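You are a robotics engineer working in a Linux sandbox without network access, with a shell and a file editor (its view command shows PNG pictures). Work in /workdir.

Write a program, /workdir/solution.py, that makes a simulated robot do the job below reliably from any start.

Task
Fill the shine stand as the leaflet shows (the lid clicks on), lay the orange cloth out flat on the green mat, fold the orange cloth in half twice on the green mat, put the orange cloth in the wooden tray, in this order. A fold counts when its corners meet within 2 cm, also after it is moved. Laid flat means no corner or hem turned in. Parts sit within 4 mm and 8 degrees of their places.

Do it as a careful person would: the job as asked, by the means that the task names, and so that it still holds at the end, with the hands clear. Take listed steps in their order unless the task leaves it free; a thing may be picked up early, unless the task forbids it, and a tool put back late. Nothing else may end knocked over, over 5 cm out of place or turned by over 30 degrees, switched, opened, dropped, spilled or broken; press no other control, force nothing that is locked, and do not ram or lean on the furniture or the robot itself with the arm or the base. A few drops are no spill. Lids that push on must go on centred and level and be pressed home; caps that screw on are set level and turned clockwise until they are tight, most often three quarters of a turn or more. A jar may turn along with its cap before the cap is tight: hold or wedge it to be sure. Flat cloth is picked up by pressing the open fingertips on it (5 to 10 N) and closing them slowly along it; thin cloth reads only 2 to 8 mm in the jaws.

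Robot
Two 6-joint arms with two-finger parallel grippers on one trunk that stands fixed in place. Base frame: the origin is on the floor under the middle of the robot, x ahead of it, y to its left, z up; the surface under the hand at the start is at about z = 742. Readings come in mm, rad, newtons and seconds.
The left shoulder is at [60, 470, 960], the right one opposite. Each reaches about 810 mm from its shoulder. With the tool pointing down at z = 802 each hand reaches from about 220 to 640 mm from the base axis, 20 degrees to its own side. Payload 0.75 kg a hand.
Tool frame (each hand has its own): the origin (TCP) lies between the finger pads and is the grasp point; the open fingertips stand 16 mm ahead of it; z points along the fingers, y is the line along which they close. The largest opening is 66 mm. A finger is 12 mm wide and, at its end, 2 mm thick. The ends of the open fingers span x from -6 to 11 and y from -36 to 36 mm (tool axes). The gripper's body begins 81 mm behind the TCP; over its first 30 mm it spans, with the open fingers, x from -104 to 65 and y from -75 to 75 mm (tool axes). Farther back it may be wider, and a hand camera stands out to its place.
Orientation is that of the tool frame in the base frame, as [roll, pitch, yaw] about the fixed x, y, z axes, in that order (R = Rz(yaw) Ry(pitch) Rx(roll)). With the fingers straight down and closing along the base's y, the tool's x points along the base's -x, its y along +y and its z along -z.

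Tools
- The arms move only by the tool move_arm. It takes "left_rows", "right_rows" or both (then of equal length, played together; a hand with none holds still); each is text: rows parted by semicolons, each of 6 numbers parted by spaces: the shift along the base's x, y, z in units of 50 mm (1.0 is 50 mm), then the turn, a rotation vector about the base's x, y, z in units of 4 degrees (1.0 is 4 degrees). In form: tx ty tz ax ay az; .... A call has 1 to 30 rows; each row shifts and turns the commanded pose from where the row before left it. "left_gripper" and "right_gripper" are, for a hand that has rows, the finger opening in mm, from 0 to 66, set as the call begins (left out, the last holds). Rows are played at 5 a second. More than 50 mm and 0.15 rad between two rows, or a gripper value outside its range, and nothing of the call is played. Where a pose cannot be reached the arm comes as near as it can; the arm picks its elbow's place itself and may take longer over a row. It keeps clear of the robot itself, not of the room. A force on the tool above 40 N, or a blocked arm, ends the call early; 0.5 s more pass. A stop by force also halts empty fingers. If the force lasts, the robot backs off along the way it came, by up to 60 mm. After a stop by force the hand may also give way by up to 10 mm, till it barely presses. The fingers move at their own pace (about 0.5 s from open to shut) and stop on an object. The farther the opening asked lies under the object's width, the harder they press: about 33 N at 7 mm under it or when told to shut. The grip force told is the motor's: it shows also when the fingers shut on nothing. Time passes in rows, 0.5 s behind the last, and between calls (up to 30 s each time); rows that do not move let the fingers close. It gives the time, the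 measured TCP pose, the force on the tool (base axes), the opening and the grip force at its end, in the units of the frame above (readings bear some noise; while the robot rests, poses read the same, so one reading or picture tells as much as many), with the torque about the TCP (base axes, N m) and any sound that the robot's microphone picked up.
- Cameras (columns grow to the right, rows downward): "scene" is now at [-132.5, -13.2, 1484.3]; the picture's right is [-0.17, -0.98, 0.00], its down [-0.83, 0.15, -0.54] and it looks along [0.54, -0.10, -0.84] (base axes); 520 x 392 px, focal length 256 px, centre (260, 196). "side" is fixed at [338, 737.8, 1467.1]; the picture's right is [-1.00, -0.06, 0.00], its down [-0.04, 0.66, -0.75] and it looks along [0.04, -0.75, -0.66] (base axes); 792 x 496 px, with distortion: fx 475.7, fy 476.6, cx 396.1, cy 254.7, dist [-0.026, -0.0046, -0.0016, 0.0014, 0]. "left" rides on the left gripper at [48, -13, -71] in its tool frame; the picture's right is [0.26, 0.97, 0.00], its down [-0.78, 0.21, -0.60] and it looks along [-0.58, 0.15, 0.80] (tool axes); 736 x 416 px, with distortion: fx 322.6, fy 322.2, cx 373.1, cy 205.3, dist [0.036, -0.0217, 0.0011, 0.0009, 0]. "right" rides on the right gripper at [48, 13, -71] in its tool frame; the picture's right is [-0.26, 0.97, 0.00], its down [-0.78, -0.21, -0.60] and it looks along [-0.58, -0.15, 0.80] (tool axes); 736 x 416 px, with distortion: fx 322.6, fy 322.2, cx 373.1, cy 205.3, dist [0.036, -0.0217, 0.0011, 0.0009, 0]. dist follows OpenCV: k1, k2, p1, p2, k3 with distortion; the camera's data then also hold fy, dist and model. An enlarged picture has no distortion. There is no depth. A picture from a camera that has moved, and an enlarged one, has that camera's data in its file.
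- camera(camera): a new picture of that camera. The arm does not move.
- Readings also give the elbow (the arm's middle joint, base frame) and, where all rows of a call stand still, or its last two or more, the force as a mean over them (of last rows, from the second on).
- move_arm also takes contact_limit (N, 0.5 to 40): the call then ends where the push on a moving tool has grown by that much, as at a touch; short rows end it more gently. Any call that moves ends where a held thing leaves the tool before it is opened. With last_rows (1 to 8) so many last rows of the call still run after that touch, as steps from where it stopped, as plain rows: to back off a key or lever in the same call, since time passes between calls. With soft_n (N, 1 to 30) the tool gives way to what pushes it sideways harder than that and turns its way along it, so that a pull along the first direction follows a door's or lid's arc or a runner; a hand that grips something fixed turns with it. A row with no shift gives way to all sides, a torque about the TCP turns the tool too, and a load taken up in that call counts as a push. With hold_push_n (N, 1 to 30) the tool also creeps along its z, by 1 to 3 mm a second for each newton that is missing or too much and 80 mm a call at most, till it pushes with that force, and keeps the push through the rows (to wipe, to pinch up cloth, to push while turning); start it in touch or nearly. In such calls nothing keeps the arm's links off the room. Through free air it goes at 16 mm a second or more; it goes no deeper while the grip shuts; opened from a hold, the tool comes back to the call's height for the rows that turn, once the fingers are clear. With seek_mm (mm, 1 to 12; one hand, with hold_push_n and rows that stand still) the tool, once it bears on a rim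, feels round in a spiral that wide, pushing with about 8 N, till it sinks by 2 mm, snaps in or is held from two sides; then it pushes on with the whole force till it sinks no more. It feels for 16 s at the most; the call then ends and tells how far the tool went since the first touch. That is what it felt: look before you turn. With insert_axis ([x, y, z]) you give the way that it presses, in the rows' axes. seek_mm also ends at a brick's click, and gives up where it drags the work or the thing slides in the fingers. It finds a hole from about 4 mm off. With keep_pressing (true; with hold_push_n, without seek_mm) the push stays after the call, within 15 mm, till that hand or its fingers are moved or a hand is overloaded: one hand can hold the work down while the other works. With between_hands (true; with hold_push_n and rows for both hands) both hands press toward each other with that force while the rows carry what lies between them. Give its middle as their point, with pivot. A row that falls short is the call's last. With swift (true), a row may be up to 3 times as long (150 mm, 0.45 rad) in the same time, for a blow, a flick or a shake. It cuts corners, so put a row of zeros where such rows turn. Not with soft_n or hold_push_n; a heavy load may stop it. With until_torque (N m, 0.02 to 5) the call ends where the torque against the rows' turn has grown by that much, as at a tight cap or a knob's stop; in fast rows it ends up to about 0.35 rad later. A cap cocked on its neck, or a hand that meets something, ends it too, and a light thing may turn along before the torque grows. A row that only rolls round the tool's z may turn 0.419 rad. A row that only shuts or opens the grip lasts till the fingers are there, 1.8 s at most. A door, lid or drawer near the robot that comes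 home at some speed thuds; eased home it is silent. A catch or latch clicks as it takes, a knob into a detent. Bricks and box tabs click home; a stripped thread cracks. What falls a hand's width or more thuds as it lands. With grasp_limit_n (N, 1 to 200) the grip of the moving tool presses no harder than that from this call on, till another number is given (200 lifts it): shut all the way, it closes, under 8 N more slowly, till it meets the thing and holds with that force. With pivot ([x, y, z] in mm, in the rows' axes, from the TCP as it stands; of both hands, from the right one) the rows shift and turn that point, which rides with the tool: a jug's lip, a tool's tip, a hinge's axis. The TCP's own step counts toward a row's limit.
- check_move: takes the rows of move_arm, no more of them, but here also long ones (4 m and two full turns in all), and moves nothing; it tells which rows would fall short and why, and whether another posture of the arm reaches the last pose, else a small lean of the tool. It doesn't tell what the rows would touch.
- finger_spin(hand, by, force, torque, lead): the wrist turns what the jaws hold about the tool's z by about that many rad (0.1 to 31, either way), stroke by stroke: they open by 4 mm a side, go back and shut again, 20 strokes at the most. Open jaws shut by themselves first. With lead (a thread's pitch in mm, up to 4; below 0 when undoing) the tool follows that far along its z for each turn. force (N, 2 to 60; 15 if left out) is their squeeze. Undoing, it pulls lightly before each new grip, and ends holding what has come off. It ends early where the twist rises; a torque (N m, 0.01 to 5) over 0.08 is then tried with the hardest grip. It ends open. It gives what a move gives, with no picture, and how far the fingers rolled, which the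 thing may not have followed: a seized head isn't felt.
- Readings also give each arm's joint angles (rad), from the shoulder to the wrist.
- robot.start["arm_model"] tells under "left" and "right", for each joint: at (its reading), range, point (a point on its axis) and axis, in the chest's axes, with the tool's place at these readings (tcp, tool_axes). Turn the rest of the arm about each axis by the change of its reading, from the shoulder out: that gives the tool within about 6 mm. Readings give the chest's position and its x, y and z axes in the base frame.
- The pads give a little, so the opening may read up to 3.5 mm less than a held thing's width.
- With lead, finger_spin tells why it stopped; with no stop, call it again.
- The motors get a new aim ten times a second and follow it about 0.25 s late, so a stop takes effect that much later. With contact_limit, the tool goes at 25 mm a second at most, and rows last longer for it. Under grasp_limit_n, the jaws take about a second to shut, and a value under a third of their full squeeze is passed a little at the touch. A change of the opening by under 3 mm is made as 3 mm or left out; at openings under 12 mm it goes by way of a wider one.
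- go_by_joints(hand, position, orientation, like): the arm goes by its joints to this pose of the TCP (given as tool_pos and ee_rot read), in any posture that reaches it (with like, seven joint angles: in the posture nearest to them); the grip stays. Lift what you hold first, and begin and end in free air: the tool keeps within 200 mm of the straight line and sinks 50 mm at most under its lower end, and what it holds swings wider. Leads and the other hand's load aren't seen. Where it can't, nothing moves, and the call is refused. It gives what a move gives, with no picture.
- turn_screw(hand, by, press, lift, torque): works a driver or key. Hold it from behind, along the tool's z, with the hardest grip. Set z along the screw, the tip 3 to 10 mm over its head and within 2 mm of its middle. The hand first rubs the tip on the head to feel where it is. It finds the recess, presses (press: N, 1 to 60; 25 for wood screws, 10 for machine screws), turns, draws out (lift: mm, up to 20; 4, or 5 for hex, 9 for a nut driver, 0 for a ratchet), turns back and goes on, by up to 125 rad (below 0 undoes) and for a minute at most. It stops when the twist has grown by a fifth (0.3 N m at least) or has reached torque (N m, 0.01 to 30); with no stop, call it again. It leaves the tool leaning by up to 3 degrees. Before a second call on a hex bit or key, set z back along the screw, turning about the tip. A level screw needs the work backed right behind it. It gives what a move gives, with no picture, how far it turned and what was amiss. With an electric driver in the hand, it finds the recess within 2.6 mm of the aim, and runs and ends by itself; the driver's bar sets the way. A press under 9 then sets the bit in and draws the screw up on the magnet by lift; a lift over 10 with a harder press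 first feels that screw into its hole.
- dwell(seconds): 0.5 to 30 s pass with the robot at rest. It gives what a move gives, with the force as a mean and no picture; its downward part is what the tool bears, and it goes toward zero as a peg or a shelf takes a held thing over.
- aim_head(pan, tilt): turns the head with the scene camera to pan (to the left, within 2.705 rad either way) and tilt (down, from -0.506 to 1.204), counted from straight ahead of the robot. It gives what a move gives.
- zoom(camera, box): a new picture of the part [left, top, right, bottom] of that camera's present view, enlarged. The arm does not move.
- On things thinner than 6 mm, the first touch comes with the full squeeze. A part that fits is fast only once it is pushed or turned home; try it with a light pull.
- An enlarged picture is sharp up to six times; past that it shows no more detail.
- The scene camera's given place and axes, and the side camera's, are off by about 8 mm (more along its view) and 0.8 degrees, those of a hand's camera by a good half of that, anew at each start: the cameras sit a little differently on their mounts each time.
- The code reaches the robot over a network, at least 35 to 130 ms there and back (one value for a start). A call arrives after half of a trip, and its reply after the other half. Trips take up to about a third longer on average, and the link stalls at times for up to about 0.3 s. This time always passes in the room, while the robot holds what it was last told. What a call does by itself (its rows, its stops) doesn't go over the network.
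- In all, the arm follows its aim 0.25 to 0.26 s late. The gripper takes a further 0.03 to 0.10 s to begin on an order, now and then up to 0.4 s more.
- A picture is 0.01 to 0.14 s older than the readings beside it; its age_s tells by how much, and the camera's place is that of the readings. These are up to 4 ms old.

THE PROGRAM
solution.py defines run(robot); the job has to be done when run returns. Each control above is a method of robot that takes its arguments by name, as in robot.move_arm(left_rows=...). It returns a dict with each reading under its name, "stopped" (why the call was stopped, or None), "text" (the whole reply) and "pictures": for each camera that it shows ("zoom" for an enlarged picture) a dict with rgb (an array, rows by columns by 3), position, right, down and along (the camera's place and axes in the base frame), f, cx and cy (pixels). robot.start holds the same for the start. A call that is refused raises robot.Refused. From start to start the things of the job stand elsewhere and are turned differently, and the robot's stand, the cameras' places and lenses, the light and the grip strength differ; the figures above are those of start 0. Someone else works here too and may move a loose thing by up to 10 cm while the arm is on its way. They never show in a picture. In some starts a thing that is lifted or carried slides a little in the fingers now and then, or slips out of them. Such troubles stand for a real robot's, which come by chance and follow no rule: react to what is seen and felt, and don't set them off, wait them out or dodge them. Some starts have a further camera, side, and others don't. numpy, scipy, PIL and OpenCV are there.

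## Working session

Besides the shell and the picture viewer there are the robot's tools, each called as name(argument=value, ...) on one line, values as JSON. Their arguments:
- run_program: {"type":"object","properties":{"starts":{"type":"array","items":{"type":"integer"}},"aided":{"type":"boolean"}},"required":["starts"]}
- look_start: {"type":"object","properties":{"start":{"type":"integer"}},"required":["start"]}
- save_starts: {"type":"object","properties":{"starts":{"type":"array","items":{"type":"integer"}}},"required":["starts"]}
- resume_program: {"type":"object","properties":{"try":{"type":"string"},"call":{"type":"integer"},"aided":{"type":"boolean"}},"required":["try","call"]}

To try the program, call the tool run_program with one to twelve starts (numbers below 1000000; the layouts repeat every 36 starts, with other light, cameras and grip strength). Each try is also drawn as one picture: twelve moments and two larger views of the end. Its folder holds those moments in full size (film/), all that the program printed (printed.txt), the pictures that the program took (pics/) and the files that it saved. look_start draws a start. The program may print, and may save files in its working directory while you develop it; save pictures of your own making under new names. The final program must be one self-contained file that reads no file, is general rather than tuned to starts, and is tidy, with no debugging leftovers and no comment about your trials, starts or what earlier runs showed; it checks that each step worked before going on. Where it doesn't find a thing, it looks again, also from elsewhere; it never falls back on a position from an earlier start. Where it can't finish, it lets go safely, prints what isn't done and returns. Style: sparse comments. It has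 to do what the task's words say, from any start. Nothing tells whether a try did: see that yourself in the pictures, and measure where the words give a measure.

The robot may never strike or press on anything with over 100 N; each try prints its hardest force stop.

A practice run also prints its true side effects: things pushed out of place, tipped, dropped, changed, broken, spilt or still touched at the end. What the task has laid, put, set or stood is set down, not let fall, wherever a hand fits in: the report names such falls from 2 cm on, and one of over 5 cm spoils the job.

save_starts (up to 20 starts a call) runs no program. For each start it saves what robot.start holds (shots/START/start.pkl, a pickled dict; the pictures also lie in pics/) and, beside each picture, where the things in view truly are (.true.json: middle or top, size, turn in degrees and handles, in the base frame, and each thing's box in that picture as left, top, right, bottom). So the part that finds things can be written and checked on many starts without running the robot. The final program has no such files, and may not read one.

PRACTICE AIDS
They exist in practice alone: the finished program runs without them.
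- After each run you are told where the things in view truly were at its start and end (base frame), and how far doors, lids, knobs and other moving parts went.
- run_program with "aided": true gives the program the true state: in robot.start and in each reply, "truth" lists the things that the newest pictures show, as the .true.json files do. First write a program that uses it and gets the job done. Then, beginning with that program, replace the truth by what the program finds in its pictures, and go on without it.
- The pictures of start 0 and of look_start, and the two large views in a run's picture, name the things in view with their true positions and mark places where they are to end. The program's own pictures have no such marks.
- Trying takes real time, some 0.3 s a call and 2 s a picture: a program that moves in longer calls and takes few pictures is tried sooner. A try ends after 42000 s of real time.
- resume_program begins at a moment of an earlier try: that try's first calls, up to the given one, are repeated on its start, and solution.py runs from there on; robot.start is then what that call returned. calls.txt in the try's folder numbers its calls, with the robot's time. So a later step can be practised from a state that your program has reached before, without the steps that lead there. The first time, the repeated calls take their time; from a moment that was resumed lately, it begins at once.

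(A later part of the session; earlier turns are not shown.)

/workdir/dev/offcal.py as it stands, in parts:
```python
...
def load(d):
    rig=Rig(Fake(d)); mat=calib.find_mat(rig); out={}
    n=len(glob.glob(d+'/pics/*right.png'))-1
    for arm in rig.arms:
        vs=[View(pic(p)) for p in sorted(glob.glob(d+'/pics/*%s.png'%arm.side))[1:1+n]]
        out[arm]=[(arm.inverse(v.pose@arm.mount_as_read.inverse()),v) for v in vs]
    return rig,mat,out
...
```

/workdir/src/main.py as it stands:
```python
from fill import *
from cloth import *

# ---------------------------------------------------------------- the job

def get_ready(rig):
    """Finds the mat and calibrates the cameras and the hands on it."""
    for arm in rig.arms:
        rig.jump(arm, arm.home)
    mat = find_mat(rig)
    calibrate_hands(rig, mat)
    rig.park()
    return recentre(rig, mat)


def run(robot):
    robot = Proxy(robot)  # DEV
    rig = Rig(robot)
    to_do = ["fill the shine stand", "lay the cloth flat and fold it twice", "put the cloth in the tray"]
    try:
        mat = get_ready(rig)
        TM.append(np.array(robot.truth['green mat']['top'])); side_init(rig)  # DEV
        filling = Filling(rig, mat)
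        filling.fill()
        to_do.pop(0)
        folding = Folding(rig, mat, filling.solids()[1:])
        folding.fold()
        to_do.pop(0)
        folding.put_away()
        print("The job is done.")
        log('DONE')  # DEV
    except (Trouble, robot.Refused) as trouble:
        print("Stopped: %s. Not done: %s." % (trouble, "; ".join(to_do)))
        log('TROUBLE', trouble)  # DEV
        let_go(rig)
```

```bash
cd /workdir && cat src/calib.py src/things.py
```

```text
from core import *
from devlib import *

# ---------------------------------------------------------------- calibration on the mat

MAT_HALF, GRID_PITCH, GRID_HALF = 220.0, 20.0, 200.0
# Outline of the fully open finger on the tool's +y side: tip, inner edge, outer edge.
FINGER_EDGES = [((7.5, 32.95, 16.28), (0.8, 32.88, 16.19), 6),
                ((-3.0, 33.32, 12.3), (-23.95, 39.18, -45.4), 14),
                ((13.51, 66.91, -28.37), (10.1, 36.56, 9.4), 14)]


def misfit(view, points, pixels, normals):
    return ((view.project(points) - pixels) * normals).sum(1)


def match_grid(view, mat, reach):
    """Finds the mat's printed lines within reach mm of where the view expects them."""
    lines = np.arange(-GRID_HALF, GRID_HALF + 1, GRID_PITCH)
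    a, b = (v.ravel() for v in np.meshgrid(lines, np.r_[lines[:-1] + 6, lines[:-1] + 14]))
    points = mat.apply(np.r_[np.c_[a, b, 0 * a], np.c_[b, a, 0 * a]])
    tangents = np.repeat([mat.R[:, 1], mat.R[:, 0]], len(a), 0)
    pixels, normals = view.across(points, tangents)
    scale = np.abs(misfit(view, points + np.cross(tangents, UP), pixels, normals))
    green = cv2.morphologyEx((greenness(view.rgb) > 0.12).astype(np.uint8), cv2.MORPH_CLOSE, disc(2))
    light = np.log(view.rgb[..., :2].sum(2, dtype=np.float32) + 10)
    ridges = (blur(light, 0.8) - blur(light, 2.2)) * cv2.erode(green, disc(3))
    offsets = np.arange(-30, 30.1, 0.5)
    scores = profiles(ridges, pixels, normals, offsets, (-3, -1.5, 0, 1.5, 3))
    scores[np.abs(offsets) > np.maximum(scale * reach, 1.6)[:, None]] = 0
    shift, height = peaks(scores, offsets)
    keep = (height > 0.015) & (scale > 0.4) & view.inside(pixels, 4) & (view.pose.local(points)[:, 2] > 20)
    return points[keep], (pixels + shift[:, None] * normals)[keep], normals[keep]


def fit_grid(view, mat, reaches):
    """The view moved to where the grid puts it, and the matches; None where they disagree."""
    for reach in reaches:
        found = match_grid(view, mat, reach)
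        if len(found[0]) < 50:
            return None
        fit = solve(lambda x: np.r_[misfit(view.moved(x), *found), 0.02 * x / POSE_SCALE], np.zeros(6),
                    POSE_SCALE, loss="cauchy", f_scale=max(0.4, reach / 3))
        view = view.moved(fit.x)
    close = np.abs(misfit(view, *found)) < 0.8
    return (view, [column[close] for column in found]) if close.mean() > 0.75 else None


def green_square(view):
    mask = largest_blob(cv2.morphologyEx((greenness(view.rgb) > 0.17).astype(np.uint8), cv2.MORPH_CLOSE, disc(2)))
    if not mask.any():
        return None
    centre, size, angle = cv2.minAreaRect(view.on_level(outline(mask), MAT_Z)[:, :2].astype(np.float32))
    if np.abs(np.array(size) / (2 * MAT_HALF) - 1).max() > 0.12:
        return None
    return Pose(at_height(centre, MAT_Z), rot_z(wrap(np.radians(angle), np.pi / 2)))


def find_mat(rig):
    """Finds the mat and corrects the head camera's pose on it."""
    for pan, tilt in ((-0.06, 0.88), (-0.15, 0.8), (0.1, 0.95), (-0.4, 0.88), (0.4, 0.88)):
        rig.take(rig.robot.aim_head(pan=pan, tilt=tilt))
        rig.take(rig.robot.dwell(seconds=0.5))
        rig.head = View(rig.robot.camera(camera="scene")["pictures"]["scene"])
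        rough = green_square(rig.head)
        if rough is None:
            continue
        view = rig.head_view(rough.p - [25, 0, 0], 310)
        mat = green_square(view) or rough
        points, tangents = rectangle(np.zeros(3), MAT_HALF - 0.5, MAT_HALF - 0.5, 40)
        points, tangents = mat.apply(points), tangents @ mat.R.T
        for reach in (20, 5):
            pixels, normals = view.across(points, tangents)
            offsets = np.arange(-reach, reach + 0.1, 0.5)
            slopes = -np.gradient(profiles(greenness(view.rgb), pixels, normals, offsets), axis=1)
            shift, height = peaks(slopes, offsets)
            keep = (height > 0.015) & view.inside(pixels, 3)
            found = points[keep], (pixels + shift[:, None] * normals)[keep], normals[keep]
            view = view.moved(solve(lambda x: np.r_[misfit(view.moved(x), *found), 0.02 * x / POSE_SCALE],
                                    np.zeros(6), POSE_SCALE, loss="cauchy").x)
        fit = fit_grid(view, mat, (5, 2))
        if fit:
            rig.head = rig.head.placed(fit[0].pose)
            return mat
    raise Trouble("the green mat was not found")


def align_by_colour(arm, shots, fingers, head, mat):
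    """A rough calibration, under which the hand sees green where the head camera does."""
    patches = []
    for q, view in shots:
        small = cv2.resize(view.rgb, None, fx=0.125, fy=0.125, interpolation=cv2.INTER_AREA)
        coloured = np.ptp(small, axis=2) > 0.2 * small.max(2) + 6
        rows, columns = np.nonzero(cv2.erode(coloured.astype(np.uint8), np.ones((3, 3))))
        if len(rows):
            pixels = np.c_[columns, rows] * 8 + 3.5
            spots = mat.local(view.placed(arm.camera(q, arm.calibration)).on_level(pixels, MAT_Z))
            near = (np.abs(spots[:, :2]) < MAT_HALF + np.array([40, 110])).all(1)
            patches.append((q, view.rays(pixels)[near] @ view.pose.R, greenness(small)[rows, columns][near]))

    def residuals(x):
        parts = [3 * x / CALIBRATION_SPREAD, misfit(shots[0][1].placed(arm.mount(x)), *fingers) / 2]
        for q, rays, seen in patches:
            if len(seen) > 50:
                camera = arm.camera(q, x)
                error = sample(reference, head.project(meet_level(camera.p, rays @ camera.R.T, MAT_Z))) - seen
                parts.append((error - np.median(error)) / 0.1)
        return np.concatenate(parts)

    for width in (24, 10, 4):
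        reference = blur(greenness(head.rgb), width * head.scale(mat.p))
        arm.calibration = solve(residuals, arm.calibration, CALIBRATION_SPREAD, max_nfev=12).x


def finger_edges(opening):
    points, tangents = join(segment(*edge) for edge in FINGER_EDGES)
    points = points + [0, opening / 2 - 33, 0]
    return np.r_[points, points * [1, -1, 1]], np.r_[tangents, tangents * [-1, 1, -1]]


def finger_mask(view, opening):
    """The part of a hand's picture that its fingers cover; the view is given in the tool's frame."""
    mask = np.zeros(view.rgb.shape[:2], np.uint8)
    for side in (1, -1):
        tip, inner, outer = view.project((np.array([edge[:2] for edge in FINGER_EDGES]) + [0, opening / 2 - 33, 0])
                                         * [1, side, 1])
        tip = tip + 0.2 * (tip - tip[::-1])
        wedge = [outer[1] + 9 * (outer[0] - outer[1]), *tip, inner[0] + 9 * (inner[1] - inner[0])]
        cv2.fillPoly(mask, [np.int32(wedge)], 1)
    return cv2.dilate(mask, disc(5))


def hand_view(rig, arm):
    view = View(rig.robot.camera(camera=arm.side)["pictures"][arm.side]).placed(arm.mount(arm.calibration))
    view.hidden = finger_mask(view, arm.opening)
    return view.placed(arm.camera(arm.joints, arm.calibration))


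def fit_fingers(arm, views):
    """Places the camera on its mount by the outline of the fingers, which are dark in all views."""
    brightness = blur(np.percentile([view.rgb.max(2) for view in views], 70, axis=0), 0.7)
    dark, light = np.percentile(brightness, [20, 70])
    points, tangents = finger_edges(arm.opening)
    for reach, ceiling in ((45, 0.4), (12, 0.6), (3, 2)):
        pixels, normals = views[0].placed(arm.mount(arm.calibration)).across(points, tangents)
        offsets = np.arange(-reach, reach + 0.1, 0.5)
        levels = np.minimum((profiles(brightness, pixels, normals, offsets) - dark) / (light - dark), ceiling)
        shift, height = peaks(np.gradient(levels, axis=1), offsets)
        keep = (height > 0.025) & views[0].inside(pixels, 3)
        found = points[keep], (pixels + shift[:, None] * normals)[keep], normals[keep]
        arm.calibration = solve(lambda x: np.r_[misfit(views[0].placed(arm.mount(x)), *found), x / CALIBRATION_SPREAD],
                                arm.calibration, CALIBRATION_SPREAD / 10).x
    return found


def fit_arm(arm, shots, head, mat):
    """Fits the arm's calibration to its (joints, view) shots; tells whether they bear it out."""
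    lens = shots[0][1]

    def errors(x):
        return [misfit(lens.placed(arm.camera(q, x)), *found) for q, found in grids]

    def residuals(x):
        return np.concatenate([error * 8 / np.sqrt(len(error)) for error in errors(x)]
                              + [x / CALIBRATION_SPREAD * 0.5, misfit(lens.placed(arm.mount(x)), *fingers)])

    arm.calibration = np.zeros(15)
    fingers = fit_fingers(arm, [view for _, view in shots])
    align_by_colour(arm, shots, fingers, head, mat)
    for reaches in ((9, 5, 2, 1), (3, 1)):
        fits = [(q, fit_grid(view.placed(arm.camera(q, arm.calibration)), mat, reaches)) for q, view in shots]
        grids = [(q, fit[1]) for q, fit in fits if fit]
        start = arm.calibration
        while len(grids) >= 3:
            arm.calibration = solve(residuals, start, CALIBRATION_SPREAD / 10).x
            misfits = [np.median(np.abs(error)) for error in errors(arm.calibration)]
            if max(misfits) < 0.9:
                break
            del grids[np.argmax(misfits)]
    log(arm.side, len(shots), len(grids), np.round([np.median(np.abs(e)) for e in errors(arm.calibration)], 2).tolist(), (arm.calibration / CALIBRATION_SPREAD).round(1).tolist(), len(fingers[0]), np.median(np.abs(misfit(lens.placed(arm.mount(arm.calibration)), *fingers))).round(2))  # DEV
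    return len(grids) >= 5 and len(fingers[0]) > 45 and np.abs(arm.calibration / CALIBRATION_SPREAD).max() < 5


def calibrate_hands(rig, mat):
    """Learns where each hand and its camera truly are from pictures of the mat's grid."""
    # Place from the mat's middle, turn and lean in degrees.
    stations = {rig.left: [(-150, 240, 170, -50, 0), (-60, 230, 150, -95, 10), (50, 260, 160, -140, 10),
                           (20, 330, 190, -90, 0), (-190, 330, 180, -70, 15), (-200, 170, 150, 0, -5),
                           (-170, 150, 150, -50, 25), (-100, 200, 190, -70, 5), (-20, 240, 170, -110, 15),
                           (-180, 220, 170, -30, 10), (-40, 200, 140, -150, 10), (-120, 260, 150, -80, -10)],
                rig.right: [(-150, -160, 170, 30, 0), (-20, -190, 130, 90, 0), (100, -160, 140, 130, 20),
                            (-110, -60, 150, 70, 25), (-200, -20, 150, -20, 0), (-200, -170, 130, -10, 15),
                            (-170, -220, 110, 50, -5), (-100, -220, 190, 60, 5), (20, -210, 170, 100, 15),
                            (-180, -140, 170, 20, 10), (-40, -200, 140, 150, 10), (-120, -260, 150, 80, -10)]}
    shots = {arm: [] for arm in rig.arms}
    pending = list(rig.arms)
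    for index in range(len(stations[rig.left])):
        rig.move({arm: [arm.easy_tool(mat.p + stations[arm][index][:3], *np.radians(stations[arm][index][3:]))]
                  for arm in pending}, grip=66, rest=3)
        for arm in pending:
            shots[arm].append((arm.joints, hand_view(rig, arm)))
        if index in (6, 9, 11):
            pending = [arm for arm in pending if not fit_arm(arm, shots[arm], rig.head, mat)]
        if not pending:
            return
    raise Trouble("the %s hand could not be calibrated" % pending[0].side)


def recentre(rig, mat):
    """Shifts the frame, which came from the head camera, so that the shoulders are in their places."""
    shift = -at_height(np.mean([arm.calibration[12:] for arm in rig.arms], 0), 0)
    rig.head = rig.head.placed(rig.head.pose.shifted(shift))
    for arm in rig.arms:
        arm.calibration[12:] += shift
        arm.aim = arm.aim.shifted(shift)
    return mat.shifted(shift)
from core import *
from calib import *

# ---------------------------------------------------------------- rigid things

# Weights on the logarithms of red, green and blue that tell a piece from what is round it.
DARK, LIGHT, BLUE, YELLOW, RED = np.array([[-0.2, -0.3, -0.3], [0, 0.2, 0.7], [-0.6, 0, 0.6], [0.4, 0.3, -0.7],
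                                           [0.8, -1.1, 0.3]])
ANY_EDGE = np.zeros(3)


def lathe(*rings, at=(0, 0)):
    """Points on circles, each given as (radius, height)."""
    return np.concatenate([circle(at_height(at, z), radius, 48)[0] for radius, z in rings])


def slab(half_x, half_y, low, high, rounding=0.0, at=(0, 0)):
    ball = lathe(*[(np.cos(a), np.sin(a)) for a in np.linspace(-1.5, 1.5, 9)])[::3] if rounding else np.zeros((1, 3))
    corners = [(at[0] + x * (half_x - rounding), at[1] + y * (half_y - rounding), z)
               for x in (-1, 1) for y in (-1, 1) for z in (low + rounding, high - rounding)]
    return np.concatenate([corner + rounding * ball for corner in corners])


def log_colours(rgb):
    return np.log(blur(rgb, 0.7) + 8)


def silhouette(view, pose, pieces):
    """Points, pixels, outward normals and tints along the outlines of convex pieces, the top one first."""
    found, hulls = [], []
    for points, tint in pieces:
        pixels = view.project(pose.apply(points)).astype(np.float32)
        ring = cv2.convexHull(pixels, clockwise=True, returnPoints=False)[:, 0]
        ring = np.r_[ring, ring[0]]
        run = np.r_[0, np.cumsum(norm(np.diff(points[ring], axis=0)))]
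        stops = np.linspace(0, run[-1], int(np.clip(run[-1] / 3, 16, 90)), endpoint=False) + 0.1
        spots, ahead = (np.stack([np.interp(stops + shift, run, column) for column in points[ring].T], -1)
                        for shift in (0, 0.2))
        at, normals = view.across(pose.apply(spots), (ahead - spots) @ pose.R.T)
        keep = view.inside(at, 3) & (sample(view.hidden, at[None])[0] == 0)
        for hull in hulls:
            keep &= [cv2.pointPolygonTest(hull, (float(x), float(y)), True) < -1 for x, y in at]
        hulls.append(pixels[ring])
        found.append((spots[keep], at[keep], normals[keep], np.tile(tint, (keep.sum(), 1))))
    return join(found)


def match_edges(view, colours, pose, pieces, reach):
    """Finds the pieces' outlines within reach mm; also tells how many points were sought."""
    points, pixels, normals, tints = silhouette(view, pose, pieces)
    if len(points) == 0:
        return (points, pixels, normals), 0
    span = np.ceil(max(reach * view.scale(pose.apply(points)).mean(), 2))
    offsets = np.arange(-span, span + 0.1, 0.5)
    changes = -np.gradient(profiles(colours, pixels, normals, offsets, (-1, 0, 1)), axis=1)
    unsigned = 0.55 * np.minimum(norm(changes), 0.1 + 0.1 * norm(changes))
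    slopes = np.where(tints.any(1)[:, None], (changes * tints[:, None]).sum(2), unsigned)
    shift, height = peaks(slopes * (1 - 0.5 * (offsets / span) ** 2), offsets)
    keep = height > 0.018
    return (points[keep], (pixels + shift[:, None] * normals)[keep], normals[keep]), len(points)


def fit_pose(views, pieces, pose, spread, reaches=(6, 3, 1.5, 0.8), pivot=(0, 0, 0)):
    """The pose that fits the pictures best, and the share of the outline that is seen there.

    spread tells how far the pose may shift along, and turn about, its own axes at pivot."""
    colours = [log_colours(view.rgb) for view in views]
    free = np.diag(np.array(spread, float))[np.flatnonzero(spread)]
    x, support = np.zeros(len(free)), 0.0

    def place(x):
        return pose @ Pose(pivot).moved(x @ free) @ Pose(pivot).inverse()

    def errors(x):
        moved = place(x)
        return np.concatenate([misfit(view, moved.apply(points), pixels, normals)
                               for view, (points, pixels, normals) in zip(views, matches)])

    for reach in reaches:
        matches, sought = zip(*[match_edges(*pair, place(x), pieces, reach) for pair in zip(views, colours)])
        if len(errors(x)) < 14:
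            return pose, 0.0
        slack = max(0.5, reach * views[0].scale(pose.apply(pivot)) / 4)
        x = solve(lambda x: np.r_[errors(x), x * 0.5], x, np.full(len(x), 0.1), loss="cauchy", f_scale=slack).x
        support = (np.abs(errors(x)) < 2 * slack).sum() / max(sum(sought), 30)
    return place(x), support


def level_grid(centre, half, z):
    return np.stack(np.mgrid[-half[0]:half[0]:2.0, -half[1]:half[1]:2.0, 0:1], -1)[:, :, 0] + at_height(centre, z)


def shades(view):
    """Red over green, green over blue and brightness, each against the table's wood."""
    logs = log_colours(view.rgb)
    image = np.dstack([logs[..., :2] - logs[..., 1:], logs[..., 1]])
    wood = (np.abs(image[..., :2] - [0.16, 0.4]) < [0.14, 0.2]).all(2) & (view.hidden == 0)
    return image - np.float32(np.median(image[wood], 0) if wood.mean() > 0.05 else [0.15, 0.35, 4.9])


class Patch:
    """A level cut through a thing, and its shade with the leeway of that."""

    def __init__(self, z, half, radius, shade, leeway):
        self.z, self.half, self.radius, self.shade, self.leeway = z, half, radius, shade, leeway

    def scores(self, view, image, grid, yaws):
        pixels = view.project(grid + self.z * UP)
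        like = np.exp(-0.5 * norm((image - self.shade) / self.leeway) ** 2) * (view.hidden == 0)
        plan = sample(like, pixels) * view.inside(pixels)
        size = int(norm(self.half) + self.radius + 10) // 2
        window = 2.0 * np.stack(np.mgrid[-size:size + 1, -size:size + 1], -1)
        scores = []
        for yaw in yaws:
            distance = box_distance(window @ rot_z(yaw)[:2, :2], self.half, self.radius)
            inside, border = distance < 0, (distance > 3) & (distance < 10)
            scores.append(cv2.filter2D(plan, -1, inside / inside.sum() - 0.7 * border / border.sum()))
        return np.maximum(scores, 0)


class Kind:
    """What a thing looks like; its own frame lies in the middle of its foot."""

    def __init__(self, name, half, radius, height, pieces, patches, period=0, enough=0.55):
        self.name, self.half, self.radius, self.height = name, np.array(half, float), radius, height
        self.pieces, self.patches, self.period, self.enough = pieces, patches, np.radians(period), enough

    def refine(self, views, pose):
        reaches = (24, 12, 6, 3, 1.5, 0.8)[0 if self.half.min() > 100 else 2:]
        return fit_pose(views, self.pieces, pose, [6, 6, 0, 0, 0, 0.08 if self.period else 0], reaches)

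    def search(self, view, centre, half, foot=TABLE_Z):
        """The likeliest pose of the thing, standing within half of centre, and its support."""
        grid = level_grid(centre, half, foot)
        yaws = np.radians(np.arange(0, 180, 6)) if self.period else [0.0]
        image = shades(view)
        scores = np.prod([patch.scores(view, image, grid, yaws) for patch in self.patches], 0)
        scores **= 1 / len(self.patches)
        top = scores.max(0)
        cells = np.argwhere((top == ndimage.maximum_filter(top, 11)) & (top > max(0.15, 0.5 * top.max())))
        fits = [self.refine([view], Pose(grid[i, j], rot_z(yaws[scores[:, i, j].argmax()] + turn)))
                for i, j in sorted(cells, key=lambda cell: -top[tuple(cell)])[:4]
                for turn in np.arange(0, max(self.period - 0.1, 0.1), np.pi / 2)]
        return max(fits, key=lambda fit: fit[1], default=(None, 0.0))


TIN = Kind("wax tin", (0, 0), 26, 29,
           [(lathe((23.05, 29)), DARK)],
           [Patch(29, (0, 0), 22, (0.07, -0.18, -0.8), (0.08, 0.07, 0.35))], enough=0.62)
LID = Kind("tin lid", (0, 0), 27, 10,
           [(lathe((18.5, 10)), BLUE), (lathe((21.3, 10)), YELLOW), (lathe((27, 9), (27, 5)), BLUE)],
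           [Patch(9, (0, 0), 26, (-0.56, -0.92, -0.6), (0.2, 0.2, 0.35))])
BRUSH = Kind("brush", (52, 14), 3, 30,
             [(slab(54.7, 16.75, 12.5, 30.2, 4), RED)],
             [Patch(24, (51, 13), 3, (0.56, -0.18, -0.65), (0.2, 0.14, 0.5))], period=180)
BOTTLE = Kind("bottle", (0, 0), 16, 70,
              [(lathe((9.6, 69.7), (9.6, 56.3)), DARK), (lathe((9.6, 56.3), (16, 48.3), (16, 31)), LIGHT),
               (lathe((16, 31), (16, 22.5)), DARK), (lathe((16, 22.5), (16, 0)), BLUE)],
              [Patch(64, (0, 0), 10, (-0.14, -0.32, -1.1), (0.1, 0.12, 0.6)),
               Patch(28, (0, 0), 13, (-0.13, -0.27, 0.3), (0.08, 0.1, 0.35))])
DAUBER = Kind("dauber", (0, 0), 13, 106,
              [(lathe((12.8, 104.3), (11, 88.3)), DARK), (lathe((11.4, 88.3), (11.4, 80)), YELLOW),
               (lathe((5.5, 80), (5.5, 2), (4, 0)), YELLOW)],
              [Patch(98, (0, 0), 13, (-0.02, -0.22, -0.9), (0.08, 0.09, 0.55)),
               Patch(12, (18, 18), 1, (-0.33, -0.42, -0.5), (0.12, 0.12, 0.5))], enough=0.48)

STAND_TOP, BUSH_TOP = 18.0, 38.0
TIN_POCKET, BOTTLE_POCKET, SLOT, BUSH = (-24.4, 50.1), (-24.4, -45.0), (35.6, 25.0), (35.5, -66.3)
STAND = Kind("shine stand", (65, 90), 0, STAND_TOP,
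             [(lathe((5.6, BUSH_TOP), at=BUSH), DARK), (lathe((12, BUSH_TOP), (12, STAND_TOP), at=BUSH), YELLOW),
              (lathe((26.9, STAND_TOP), at=TIN_POCKET), DARK), (lathe((16.8, STAND_TOP), at=BOTTLE_POCKET), DARK),
              (slab(15.1, 52.1, STAND_TOP, STAND_TOP, at=SLOT), DARK)]
             + [(lathe((3.6, STAND_TOP), (2.5, STAND_TOP + 1), at=(56.3 * x, 81.2 * y)), BLUE)
                for x in (-1, 1) for y in (-1, 1)] + [(slab(65, 90, 0, STAND_TOP), YELLOW)],
             [Patch(14, (65, 90), 0, (0.12, 0.16, 0), (0.06, 0.08, 0.5))], period=360)
TRAY = Kind("wooden tray", (128, 114), 0, 26,
            [(slab(127, 113, 0, 25.5, 2), 0.5 * DARK + RED)],
            [Patch(16, (128, 114), 0, (0.2, 0, -0.6), (0.1, 0.12, 0.45))], period=180)


def find_plate(view, centre, half):
    """The blue plate of the next job, as a pose and half sides; None if it is not in view."""
    grid = level_grid(centre, half, TABLE_Z + 6)
    pixels = view.project(grid)
    blue = (norm((sample(shades(view), pixels)[..., :2] - [-0.45, -0.66])) < 0.17) & view.inside(pixels)
    blue = cv2.morphologyEx(blue.astype(np.uint8), cv2.MORPH_OPEN, disc(2))
    if blue.sum() < 1500:
        return None
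    middle, size, angle = cv2.minAreaRect(grid[largest_blob(blue) > 0][:, :2].astype(np.float32))
    return Pose(at_height(middle, TABLE_Z), rot_z(np.radians(angle))), np.array(size) / 2
```

```bash
cd /workdir && ls && ls shots | head -50 && ls runs | tail -5 && cat dev/full.py && cat dev/full_cloth.py && cat src/devlib.py
```

```text
cache
dev
pics
runs
shots
solution.py
src
start0
tmp
0
1
10
11
12
13
14
15
16
17
2
3
4
5
6
7
8
9
081_start75
081_start76
081_start82
081_start83
081_start89
import sys; sys.path.insert(0,'/workdir/src')
from main import run
import sys; sys.path.insert(0,'/workdir/src')
from cloth import *
V={}
def run(robot):
    P.update(V.get(start_no(),{}))
    try:
        rig,mat=begin(robot); virtual_stand(mat); f=Folding(rig,mat,VS); f.fold(); f.put_away(); log('DONE')
    except Trouble as e: log('TROUBLE',e); let_go(rig)
    away(rig)
import os,pickle,time,sys
from core import *
np.set_printoptions(precision=1,suppress=True,linewidth=190)
class Proxy:
    "records every call, for offline work"
    def __init__(s,robot): s._r=robot; s.start=robot.start; s.Refused=robot.Refused; s.calls=[]; s.truth={t['name']:t for t in robot.start.get('truth',[])}
    def __getattr__(s,n):
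        f=getattr(s._r,n)
        def g(**k):
            try: r=f(**k)
            except s.Refused as e: log('REFUSED',len(s.calls),n,e); raise
            s.calls.append((n,k,r))
            if r.get('pictures'): s.truth.update({t['name']:t for t in r.get('truth',[])})
            if r['stopped']: log('STOPPED',len(s.calls),r['stopped'])
            if not r.get('pictures'):
                for l in r['text'].split('\n'):
                    if not l.startswith(('t:','left_','right_','left joints','right joints','chest','head pan','stops so far')) and l.strip() and l!=r['stopped']: log('TEXT',len(s.calls),l[:200])
            return r
        return g
_f=None
def log(*a,**k):
    global _f
    if _f is None: _f=open('log.txt','w')
    print(*a,file=_f,flush=True,**k)
def save_state(rig,name,**extra):
    r=rig.robot; rig.robot=None
    pickle.dump((rig,extra),open(name+'.pkl','wb')); rig.robot=r; log('state',name,'at call',len(r.calls))
def load_state(robot,path):
    rig,extra=pickle.load(open(path,'rb')); rig.robot=robot; rig.snaps=0; return rig,extra
def cloth_truth(rig,mat,tag=''):
    v=rig.head_view(mat.p-[25,0,0],310); t=rig.robot.truth['orange cloth']; c=np.array(t['own_corners'])
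    log(tag,len(rig.robot.calls),'cloth',(c-at_height(mat.p,0)).astype(int).tolist(),t['lies_open'],t['top_z'],'sides',norm(c-np.roll(c,-1,0)))
    return c
def peek(rig,p,r=150):
    if 'side' not in SIDE: return
    v=SIDE['side']; c=v.project(p); h=r*v.scale(p)*np.array([1,.63])
    rig.robot.zoom(camera='side',box=[float(x) for x in np.r_[c-h,c+h]])
SIDE={}
def side_init(rig):
    try: SIDE['side']=View(rig.robot.camera(camera='side')['pictures']['side'])
    except Exception as e: log('no side',e)
S6=[1,1,1,57,57,57]
def st(rig,tag,*arms):
    log(tag,len(rig.robot.calls),*['%s %.1f %.1f %.1f F%d %d %d o%.1f'%(a.side[0],*a.aim.twist_to(a.pose)[:3],*a.force.round(),a.opening) for a in arms or rig.arms])
def begin(robot):
    from calib import find_mat,calibrate_hands
    robot=Proxy(robot); rig=Rig(robot); path='/workdir/cache/%d.pkl'%start_no()
    if os.path.exists(path):
        old,ex=pickle.load(open(path,'rb')); mat,tm=ex['mat'],ex['true_mat']; rig.head=old.head
        for a,b in zip(rig.arms,old.arms): a.calibration=b.calibration; a.lead=b.lead
        for arm in rig.arms: rig.jump(arm,arm.home)
        rig.take(robot.aim_head(pan=-0.06,tilt=0.88)); rig.take(robot.dwell(seconds=.5))
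        from calib import fit_grid
        rig.head=rig.head.placed(fit_grid(rig.head_view(mat.p-[25,0,0],310),mat,(8,4,2))[0].pose)
    else:
        for arm in rig.arms: rig.jump(arm,arm.home)
        mat=find_mat(rig); tm=np.array(robot.truth['green mat']['top'])
        calibrate_hands(rig,mat); rig.park(); save_state(rig,'cal',mat=mat,true_mat=tm)
    from calib import recentre
    mat=recentre(rig,mat); side_init(rig); TM.append(tm)
    return rig,mat
TM=[]
def resume(robot,path):
    rig,ex=load_state(Proxy(robot),'/workdir/runs/'+path+'.pkl'); TM.append(ex['true_mat']); side_init(rig); return rig,ex['mat']
def checkpoint(rig,mat,name): save_state(rig,name,mat=mat,true_mat=TM[0])
def start_no(): return int(os.getcwd().split('start')[-1].split('_')[0])
def ctruth(rig,tag=''):
    t=rig.robot.truth.get('orange cloth')
    if not t or not TM: return
    c=np.array(t['own_corners'])-TM[0]
    log(tag,len(rig.robot.calls),'TRUE',c.astype(int).tolist(),t['lies_open'],t['top_z'],'sides',norm(c-np.roll(c,-1,0)))
    return c
NAMES={'wax tin':'small wax tin','tin lid':'blue tin lid','bottle':'white lotion bottle','dauber':'dauber','brush':'red shine brush'}
def ptruth(rig,mat,kind,pose):
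    t=rig.robot.truth.get(NAMES[kind.name])
    if not t or not TM: return ''
    return 'TRUE %.1f %.1f %.1f t%d'%(*(mat.apply(np.array(t['centre'])-TM[0])-pose.apply([0,0,kind.height/2])),t['tilt'])
KEPT=[]
def keep(name,*a):
    KEPT.append(name); pickle.dump(a,open('k%02d %s.pkl'%(len(KEPT),name),'wb'))

_play=Rig.play
def _checked(self,paths,**k):
    from clear import hand_points,Solid
    from scipy.spatial import cKDTree
    P=hand_points(40); B=Solid(Pose([-120,0,0]),(300,700),0,870); n=len(next(iter(paths.values()))); gap=body=stand=999
    for i in list(range(0,n,2))+[n-1]:
        a,b=[(paths[x][i] if x in paths else x.aim).apply(P) for x in self.arms]
        gap=min(gap,cKDTree(a).query(b[::2],distance_upper_bound=60)[0].min()); body=min(body,B.distance(a).min(),B.distance(b).min())
        if VS: stand=min(stand,*[S.distance(np.r_[a,b]).min() for S in VS])
    if gap<1 or body<0 or stand<20: log('TEXT close',len(self.robot.calls),'gap %.0f body %.0f stand %.0f'%(gap,body,stand))
    return _play(self,paths,**k)
Rig.play=_checked
def spread(c,n):
    if c is None: return ''
    d=c[:,None]-c[None]
    if n==1: d=np.array([c[3]-c[0],c[2]-c[1]])
    return 'xy %.0f 3d %.0f'%(norm(d[...,:2]).max(),norm(d).max())+(' %s'%d.astype(int).tolist() if n==1 else '')
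def snap(rig,name,point,radius):
    v=rig.head_view(point,radius); cv2.imwrite('v_%s.png'%name,v.rgb[...,::-1]); return v
def sidesnap(rig,name,p,r):
    if 'side' not in SIDE: return
    v=SIDE['side']; c=v.project(p); h=r*v.scale(p)*np.array([1,.63])
    cv2.imwrite('v_%s.png'%name,rig.robot.zoom(camera='side',box=[float(x) for x in np.r_[c-h,c+h]])['pictures']['zoom']['rgb'][...,::-1])

def true_corners(f): return f.mat.apply(np.array(f.rig.robot.truth['orange cloth']['own_corners'])-TM[0])
def I(v): return str(np.round(v).astype(int).tolist()).replace(' ','')
def note(f,name,shape,F,pts=()):
    cv2.imwrite('v_%s.png'%name,shape.view.rgb[...,::-1]); c=true_corners(f); keep(name,shape.view,f.mat,F,c)
    log('NOTE',name,'FL,FR,NR,NL',I(F.local(c)),'seen',I(F.local(pts)[:,:2]) if len(pts) else '')

VS=[]
def virtual_stand(mat):
    from things import BOTTLE_POCKET,BUSH,TIN_POCKET,SLOT
    from clear import Solid,post
    S=mat@Pose([25.5,325,0])
    VS[:]=[Solid(S,(65,90),0,758),post(S.apply([*BOTTLE_POCKET,0]),16,818),post(S.apply([*BUSH,0]),13,854),post(S.apply([*TIN_POCKET,0]),27,782),Solid(S@Pose([*SLOT,0]),(17,55),0,780)]
def again(f,step,s):
    from cloth import Mishap
    for k in range(3):
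        try: return step(s)
        except Mishap as e:
            log('TROUBLE',step.__name__,e)
            if 'pinch' not in str(e) and 'moved' not in str(e): raise
            f.rig.move({a:[a.aim.shifted(-UP*15*(a.opening<15))] for a in f.rig.arms},step=10)
            f.rig.move({a:[a.aim.shifted(UP*110)] for a in f.rig.arms},grip=40,step=15); f.rig.park(); s=f.see()
    raise Trouble('gave up')

def away(rig):
    "fewer things in view at the end"
    rig.robot.aim_head(pan=-2.6,tilt=-.4)
    if min(a.opening for a in rig.arms)>15: rig.move({a:[a.tool(a.shoulder+[420,0,330],0,1.5)] for a in rig.arms})
Arm.cocked=False

def report(f,step,s):
    name=dict(spread='flat0',flatten='flat',fold_once='fold1',fold_again='fold2',stow='tray').get(step,step); c=true_corners(f)
    note(f,name,s,f.place if name=='fold2' else f.mat)
    if 'flat' in name: log('RESULT flat',f.rig.robot.truth['orange cloth']['lies_open'],I(norm(c-np.roll(c,-1,0))))
    if name=='fold1': log('RESULT f1',spread(c,1))
    if name=='fold2': log('RESULT f2',spread(c,2),I(f.place.local(c)))
    if name=='face': log('RESULT face',spread(c,2))
    if name=='tray': log('RESULT stow',spread(c,2),I(f.mat.local(c)))
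    else: checkpoint(f.rig,f.mat,name)
```

```bash
cd /workdir && cat dev/dry.py && cat dev/rep.py && ls runs/081_* | head -60
```

```text
"kinematic dry run of Folding steps"
import sys,pickle; sys.path.insert(0,'/workdir/src')
import cloth,devlib
from cloth import *
from scipy.spatial import cKDTree
np.set_printoptions(precision=2)
B=Solid(Pose([-120,0,0]),(300,700),0,870)
class Poly(ClothShape):
    def __init__(s,pts):
        p=np.array([at_height(q,MAT_Z) for q in pts]+[at_height(pts[0],MAT_Z)]); run=np.r_[0,np.cumsum(norm(np.diff(p,axis=0)))]
        s.edge=np.stack([np.interp(np.arange(0,run[-1]),run,c) for c in p.T],-1); s.centre=s.edge.mean(0); s.area=1e9; s.corners=s.extremes(); s.view=type('V',(),dict(pose=Pose([-132,-13,1484])))
    def still_in(s,*a): return True
    def creases(s,*a): return 0
def setup(path='047_start2/turn',verbose=False):
    rig,ex=pickle.load(open('/workdir/runs/%s.pkl'%path,'rb')); mat=ex['mat']; virtual_stand(mat); n=[0]
    def play(self,paths,grip=None,**k):
        n[0]+=1; out=[]; line=[f for f in __import__('inspect').stack() if f.frame.f_locals.get('self').__class__.__name__=='Folding'][0].lineno
        for a,ps in paths.items():
            if grip is not None: a.opening=max(3,grip[a] if isinstance(grip,dict) else grip)
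            q=np.array([a.joints_for(p) for p in [a.aim]+ps]); m=np.minimum(q-a.limits[:,0],a.limits[:,1]-q).min(0)
            span=max(norm(p.p-p.R[:,2]*HAND-a.shoulder-a.calibration[12:]) for p in ps)
            if m.min()<.03 or verbose: out.append('%s j%d margin %.2f'%(a.side,m.argmin()+1,m.min()))
            if np.abs(q[:,4]).min()<.25: out.append('%s singular %.2f'%(a.side,np.abs(q[:,4]).min()))
            if np.abs(np.diff(q,axis=0)).max()>.4: out.append('%s step %.2f'%(a.side,np.abs(np.diff(q,axis=0)).max()))
            if span>597: out.append('%s span %.0f'%(a.side,span))
        c=[]
        for i in range(len(ps)):
            l,r=[(paths[a][i] if a in paths else a.aim).apply(hand_points(a.opening)) for a in self.arms]; b=np.r_[l,r]
            c.append([cKDTree(l).query(r,distance_upper_bound=99)[0].min(),B.distance(b).min(),min(S.distance(b).min() for S in VS),b[:,2].min()-MAT_Z])
        for name,v,lim in zip(('gap','body','stand','low'),np.min(c,0),(8,0,25,-3)):
            if v<lim or verbose: out.append('%s %.0f'%(name,v))
        if np.min(c,0)[2]<25:
            k=np.argmin([S.distance(b).min() for S in VS]); q=b[VS[k].distance(b).argmin()]; out.append('solid %d at %s tool %s tip %s'%(k,I(q),I((paths[self.left][-1] if self.left in paths else self.left.aim).local(q)),I((paths[self.left][-1] if self.left in paths else self.left.aim).apply(FINGERTIP))))
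        if out: print('line',line,*out,sep='  ')
        for a,ps in paths.items(): a.aim=ps[-1]; a.joints=a.joints_for(ps[-1])
        return True
    def jump(self,a,pose,cocked=False): a.cocked=cocked; a.aim=pose; a.joints=a.joints_for(pose); return play(self,{a:[pose]})
    Rig.play=play; Rig.jump=jump; Rig.head_view=lambda *a:None
    for k in ('note','snap','st','log','sidesnap','keep','hide_arm'): setattr(cloth,k,lambda *a,**k:None)
    cloth.true_corners=lambda f:f.right.pose.apply(np.tile([3,0,-18.],(4,1)))
    Folding.dev=lambda *a,**k:None
    return Folding(rig,mat,VS)
def rect(x,y,w,h): return Poly([(x,y),(x+w,y),(x+w,y+h),(x,y+h)])
if __name__=='__main__':
    P.update(eval('dict(%s)'%(sys.argv[1:] or [''])[0]))
    for mx in P.get('mx',(445,545)):
      for my in P.get('my',(-100,-150,-200)):
        print('MAT',mx,my); f=setup(verbose=P.get('v')); f.mat=Pose([mx,my,MAT_Z]); virtual_stand(f.mat); y=my-78+.15*(mx-495); f.crosswise=Pose([524,y+88,MAT_Z])
        yc=y+31; xf=max(mx-45,479)+14
        f.see=lambda p=None,r=0,h=0:{110:rect(384,y+16,300,160),130:rect(367,y+8,300,160),230:rect(376,y,305,170),170:rect(xf-155,yc,155,178)}.get(r)
        cloth.corner_under_hand=lambda rig,a,mat,ex:ex
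        tr=f.trace; f.trace=lambda *a:tr(*a) or (20,25)
        f.fold_again(rect(376,y,305,170))
        f.find_tray=lambda:f.mat@Pose([-30,-350,0]); f.face_tray(rect(xf-163,yc,155,178)); f.stow(rect(min(mx-30,460)-89,min(-45,my+120)-77,178,155))
"compact report of a run: NL-FL (and NR-FR) by stage"
import glob,re,sys,numpy as np
J=lambda v:','.join(map(str,v))
for d in sorted(glob.glob('/workdir/runs/%s_*'%sys.argv[1]),key=lambda d:int(d.split('start')[-1])):
    out=[]
    for l in open(d+'/log.txt'):
        w=l.split(); m=re.search(r'\[\[.*?\]\]',l); c=m and np.array(eval(m.group(0)))
        if l.startswith('RESULT flat'): out.append('%s'%w[2])
        elif l.startswith('NOTE flat'): out.append('z%d e%d'%(c[:,2].max(),np.abs(c[:,:2]).max()))
        elif l.startswith('RESULT f1'): out.append('F1 %s (%s|%s)'%(w[5],J(c[0]),J(c[1])))
        elif l.startswith(('NOTE turn','TR up')): out.append('%s %s'%(w[1],J((c[3]-c[0])[:2]))+(' S%s%s'%(w[-2],w[-1]) if w[1]=='up' else ''))
        elif l.startswith('TR drift'): out.append('drift %s %s'%(w[2],w[3]))
        elif l.startswith('TR held'): out.append('held %s %s %s'%(w[2],J((c[0]-c[1])[::2]),w[-1]))
        elif l.startswith('RESULT f2'): out.append('F2 %s (%s)'%(w[5],'|'.join(J(p[:2]) for p in c)))
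        elif l.startswith(('TR r2','TR s2')): s2=c; out.append('jaw %s'%w[-1][:-1])
        elif l.startswith('RESULT stow'): out.append('END %s dy %s'%(w[5],J(((c-c[0])-(s2-s2[0]))[1:,1])))
        elif l.startswith(('TROUBLE','STOP','REFUSED','SAY','DONE')) or l.startswith('TEXT') and 'close' not in l and 'heard' not in l: out.append('!'+l.strip()[:70])
    st=[int(l.split()[-1]) for l in open(d+'/log.txt') if l.startswith('TEXT close')]; out.append('stand %d'%min(st+[99]))
    print(d.split('start')[-1]+':',*out,sep='  ')
runs/081_start109:
calls.txt
filled.pkl
film.png
flat.pkl
flat0.pkl
fold1.pkl
k01 wax tin near.pkl
k02 wax tin held.pkl
k03 wax tin placed.pkl
k04 tin lid near.pkl
k05 tin lid held.pkl
k06 tin lid placed.pkl
k07 brush near.pkl
k08 brush held.pkl
k09 brush placed.pkl
k10 bottle near.pkl
k11 bottle held.pkl
k12 bottle placed.pkl
k13 dauber near.pkl
k14 dauber held.pkl
k15 dauber placed.pkl
k16 flat0.pkl
k17 flat.pkl
k18 lay1.pkl
k19 fold1.pkl
k20 turn.pkl
k21 l0.pkl
k22 l1.pkl
k23 l2.pkl
k24 t0.pkl
k25 t1.pkl
k26 t2.pkl
k27 t3.pkl
k28 held.pkl
k29 apex.pkl
k30 set.pkl
k31 out.pkl
k32 flat0.pkl
k33 turn_over.pkl
log.txt
printed.txt
solution.py
turn.pkl
turn_over.pkl
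v_apex.png
v_flat.png
v_flat0.png
v_fold1.png
v_gl.png
v_held.png
v_hl.png
v_in.png
v_l0.png
v_l1.png
v_l2.png
v_lay1.png
v_lowh.png
v_lowl.png
v_lowr.png
```

```bash
cd /workdir && python3 - <<'E'
import json,glob,numpy as np
for s in range(18):
    f=glob.glob('shots/%d/**/*scene*.true.json'%s,recursive=True)[0]
    t=json.load(open(f)); t=t if isinstance(t,list) else t.get('things',t)
    d={x['name']:x for x in t}
    c=np.array(d['orange cloth']['own_corners']); m=np.array(d['green mat']['top'])
    print(s,m.round().tolist(),(c-m).round().astype(int).tolist(), d['orange cloth'].get('lies_open'))
E
```

```text
0 [495.0, -100.0, 742.0] [[138, 58, 3], [141, -100, 1], [-81, -111, 1], [-99, 155, 1]] 0.52
1 [445.0, -100.0, 742.0] [[100, 143, 2], [162, -2, 1], [-28, -99, 1], [-165, 129, 1]] 0.52
2 [495.0, -100.0, 742.0] [[43, 155, 2], [127, 24, 1], [-57, -106, 1], [-219, 105, 1]] 0.52
3 [495.0, -100.0, 742.0] [[55, 98, 2], [118, -47, 1], [-85, -142, 1], [-208, 92, 1]] 0.52
4 [495.0, -100.0, 742.0] [[92, 142, 3], [181, 11, 1], [5, -119, 1], [-164, 86, 1]] 0.52
5 [545.0, -150.0, 742.0] [[43, 139, 2], [140, 14, 1], [-33, -125, 1], [-209, 67, 1]] 0.51
6 [495.0, -100.0, 742.0] [[100, 37, 2], [127, -119, 1], [-92, -166, 1], [-160, 89, 1]] 0.52
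7 [445.0, -150.0, 742.0] [[71, 154, 2], [158, 22, 1], [-21, -109, 1], [-184, 96, 1]] 0.51
8 [495.0, -200.0, 742.0] [[148, 119, 2], [193, -32, 1], [-24, -97, 1], [-114, 146, 1]] 0.52
9 [495.0, -100.0, 742.0] [[65, 177, 2], [150, 41, 1], [-30, -81, 1], [-194, 125, 1]] 0.52
10 [495.0, -100.0, 742.0] [[92, 134, 1], [173, -4, 1], [-13, -124, 1], [-167, 91, 3]] 0.52
11 [495.0, -100.0, 742.0] [[150, 88, 2], [187, -66, 1], [-34, -125, 1], [-111, 128, 1]] 0.53
12 [545.0, -200.0, 742.0] [[48, 113, 2], [112, -32, 1], [-90, -128, 1], [-215, 104, 1]] 0.52
13 [545.0, -150.0, 742.0] [[133, 36, 2], [178, -115, 1], [-33, -182, 1], [-127, 61, 1]] 0.52
14 [445.0, -100.0, 742.0] [[157, 45, 2], [199, -108, 1], [-13, -178, 1], [-114, 71, 1]] 0.53
15 [495.0, -150.0, 742.0] [[57, 72, 1], [118, -74, 1], [-86, -168, 1], [-206, 72, 1]] 0.53
16 [545.0, -150.0, 742.0] [[149, 49, 2], [177, -107, 1], [-37, -153, 1], [-112, 99, 1]] 0.52
17 [495.0, -100.0, 742.0] [[109, 46, 2], [136, -109, 1], [-82, -153, 1], [-148, 101, 1]] 0.52
```

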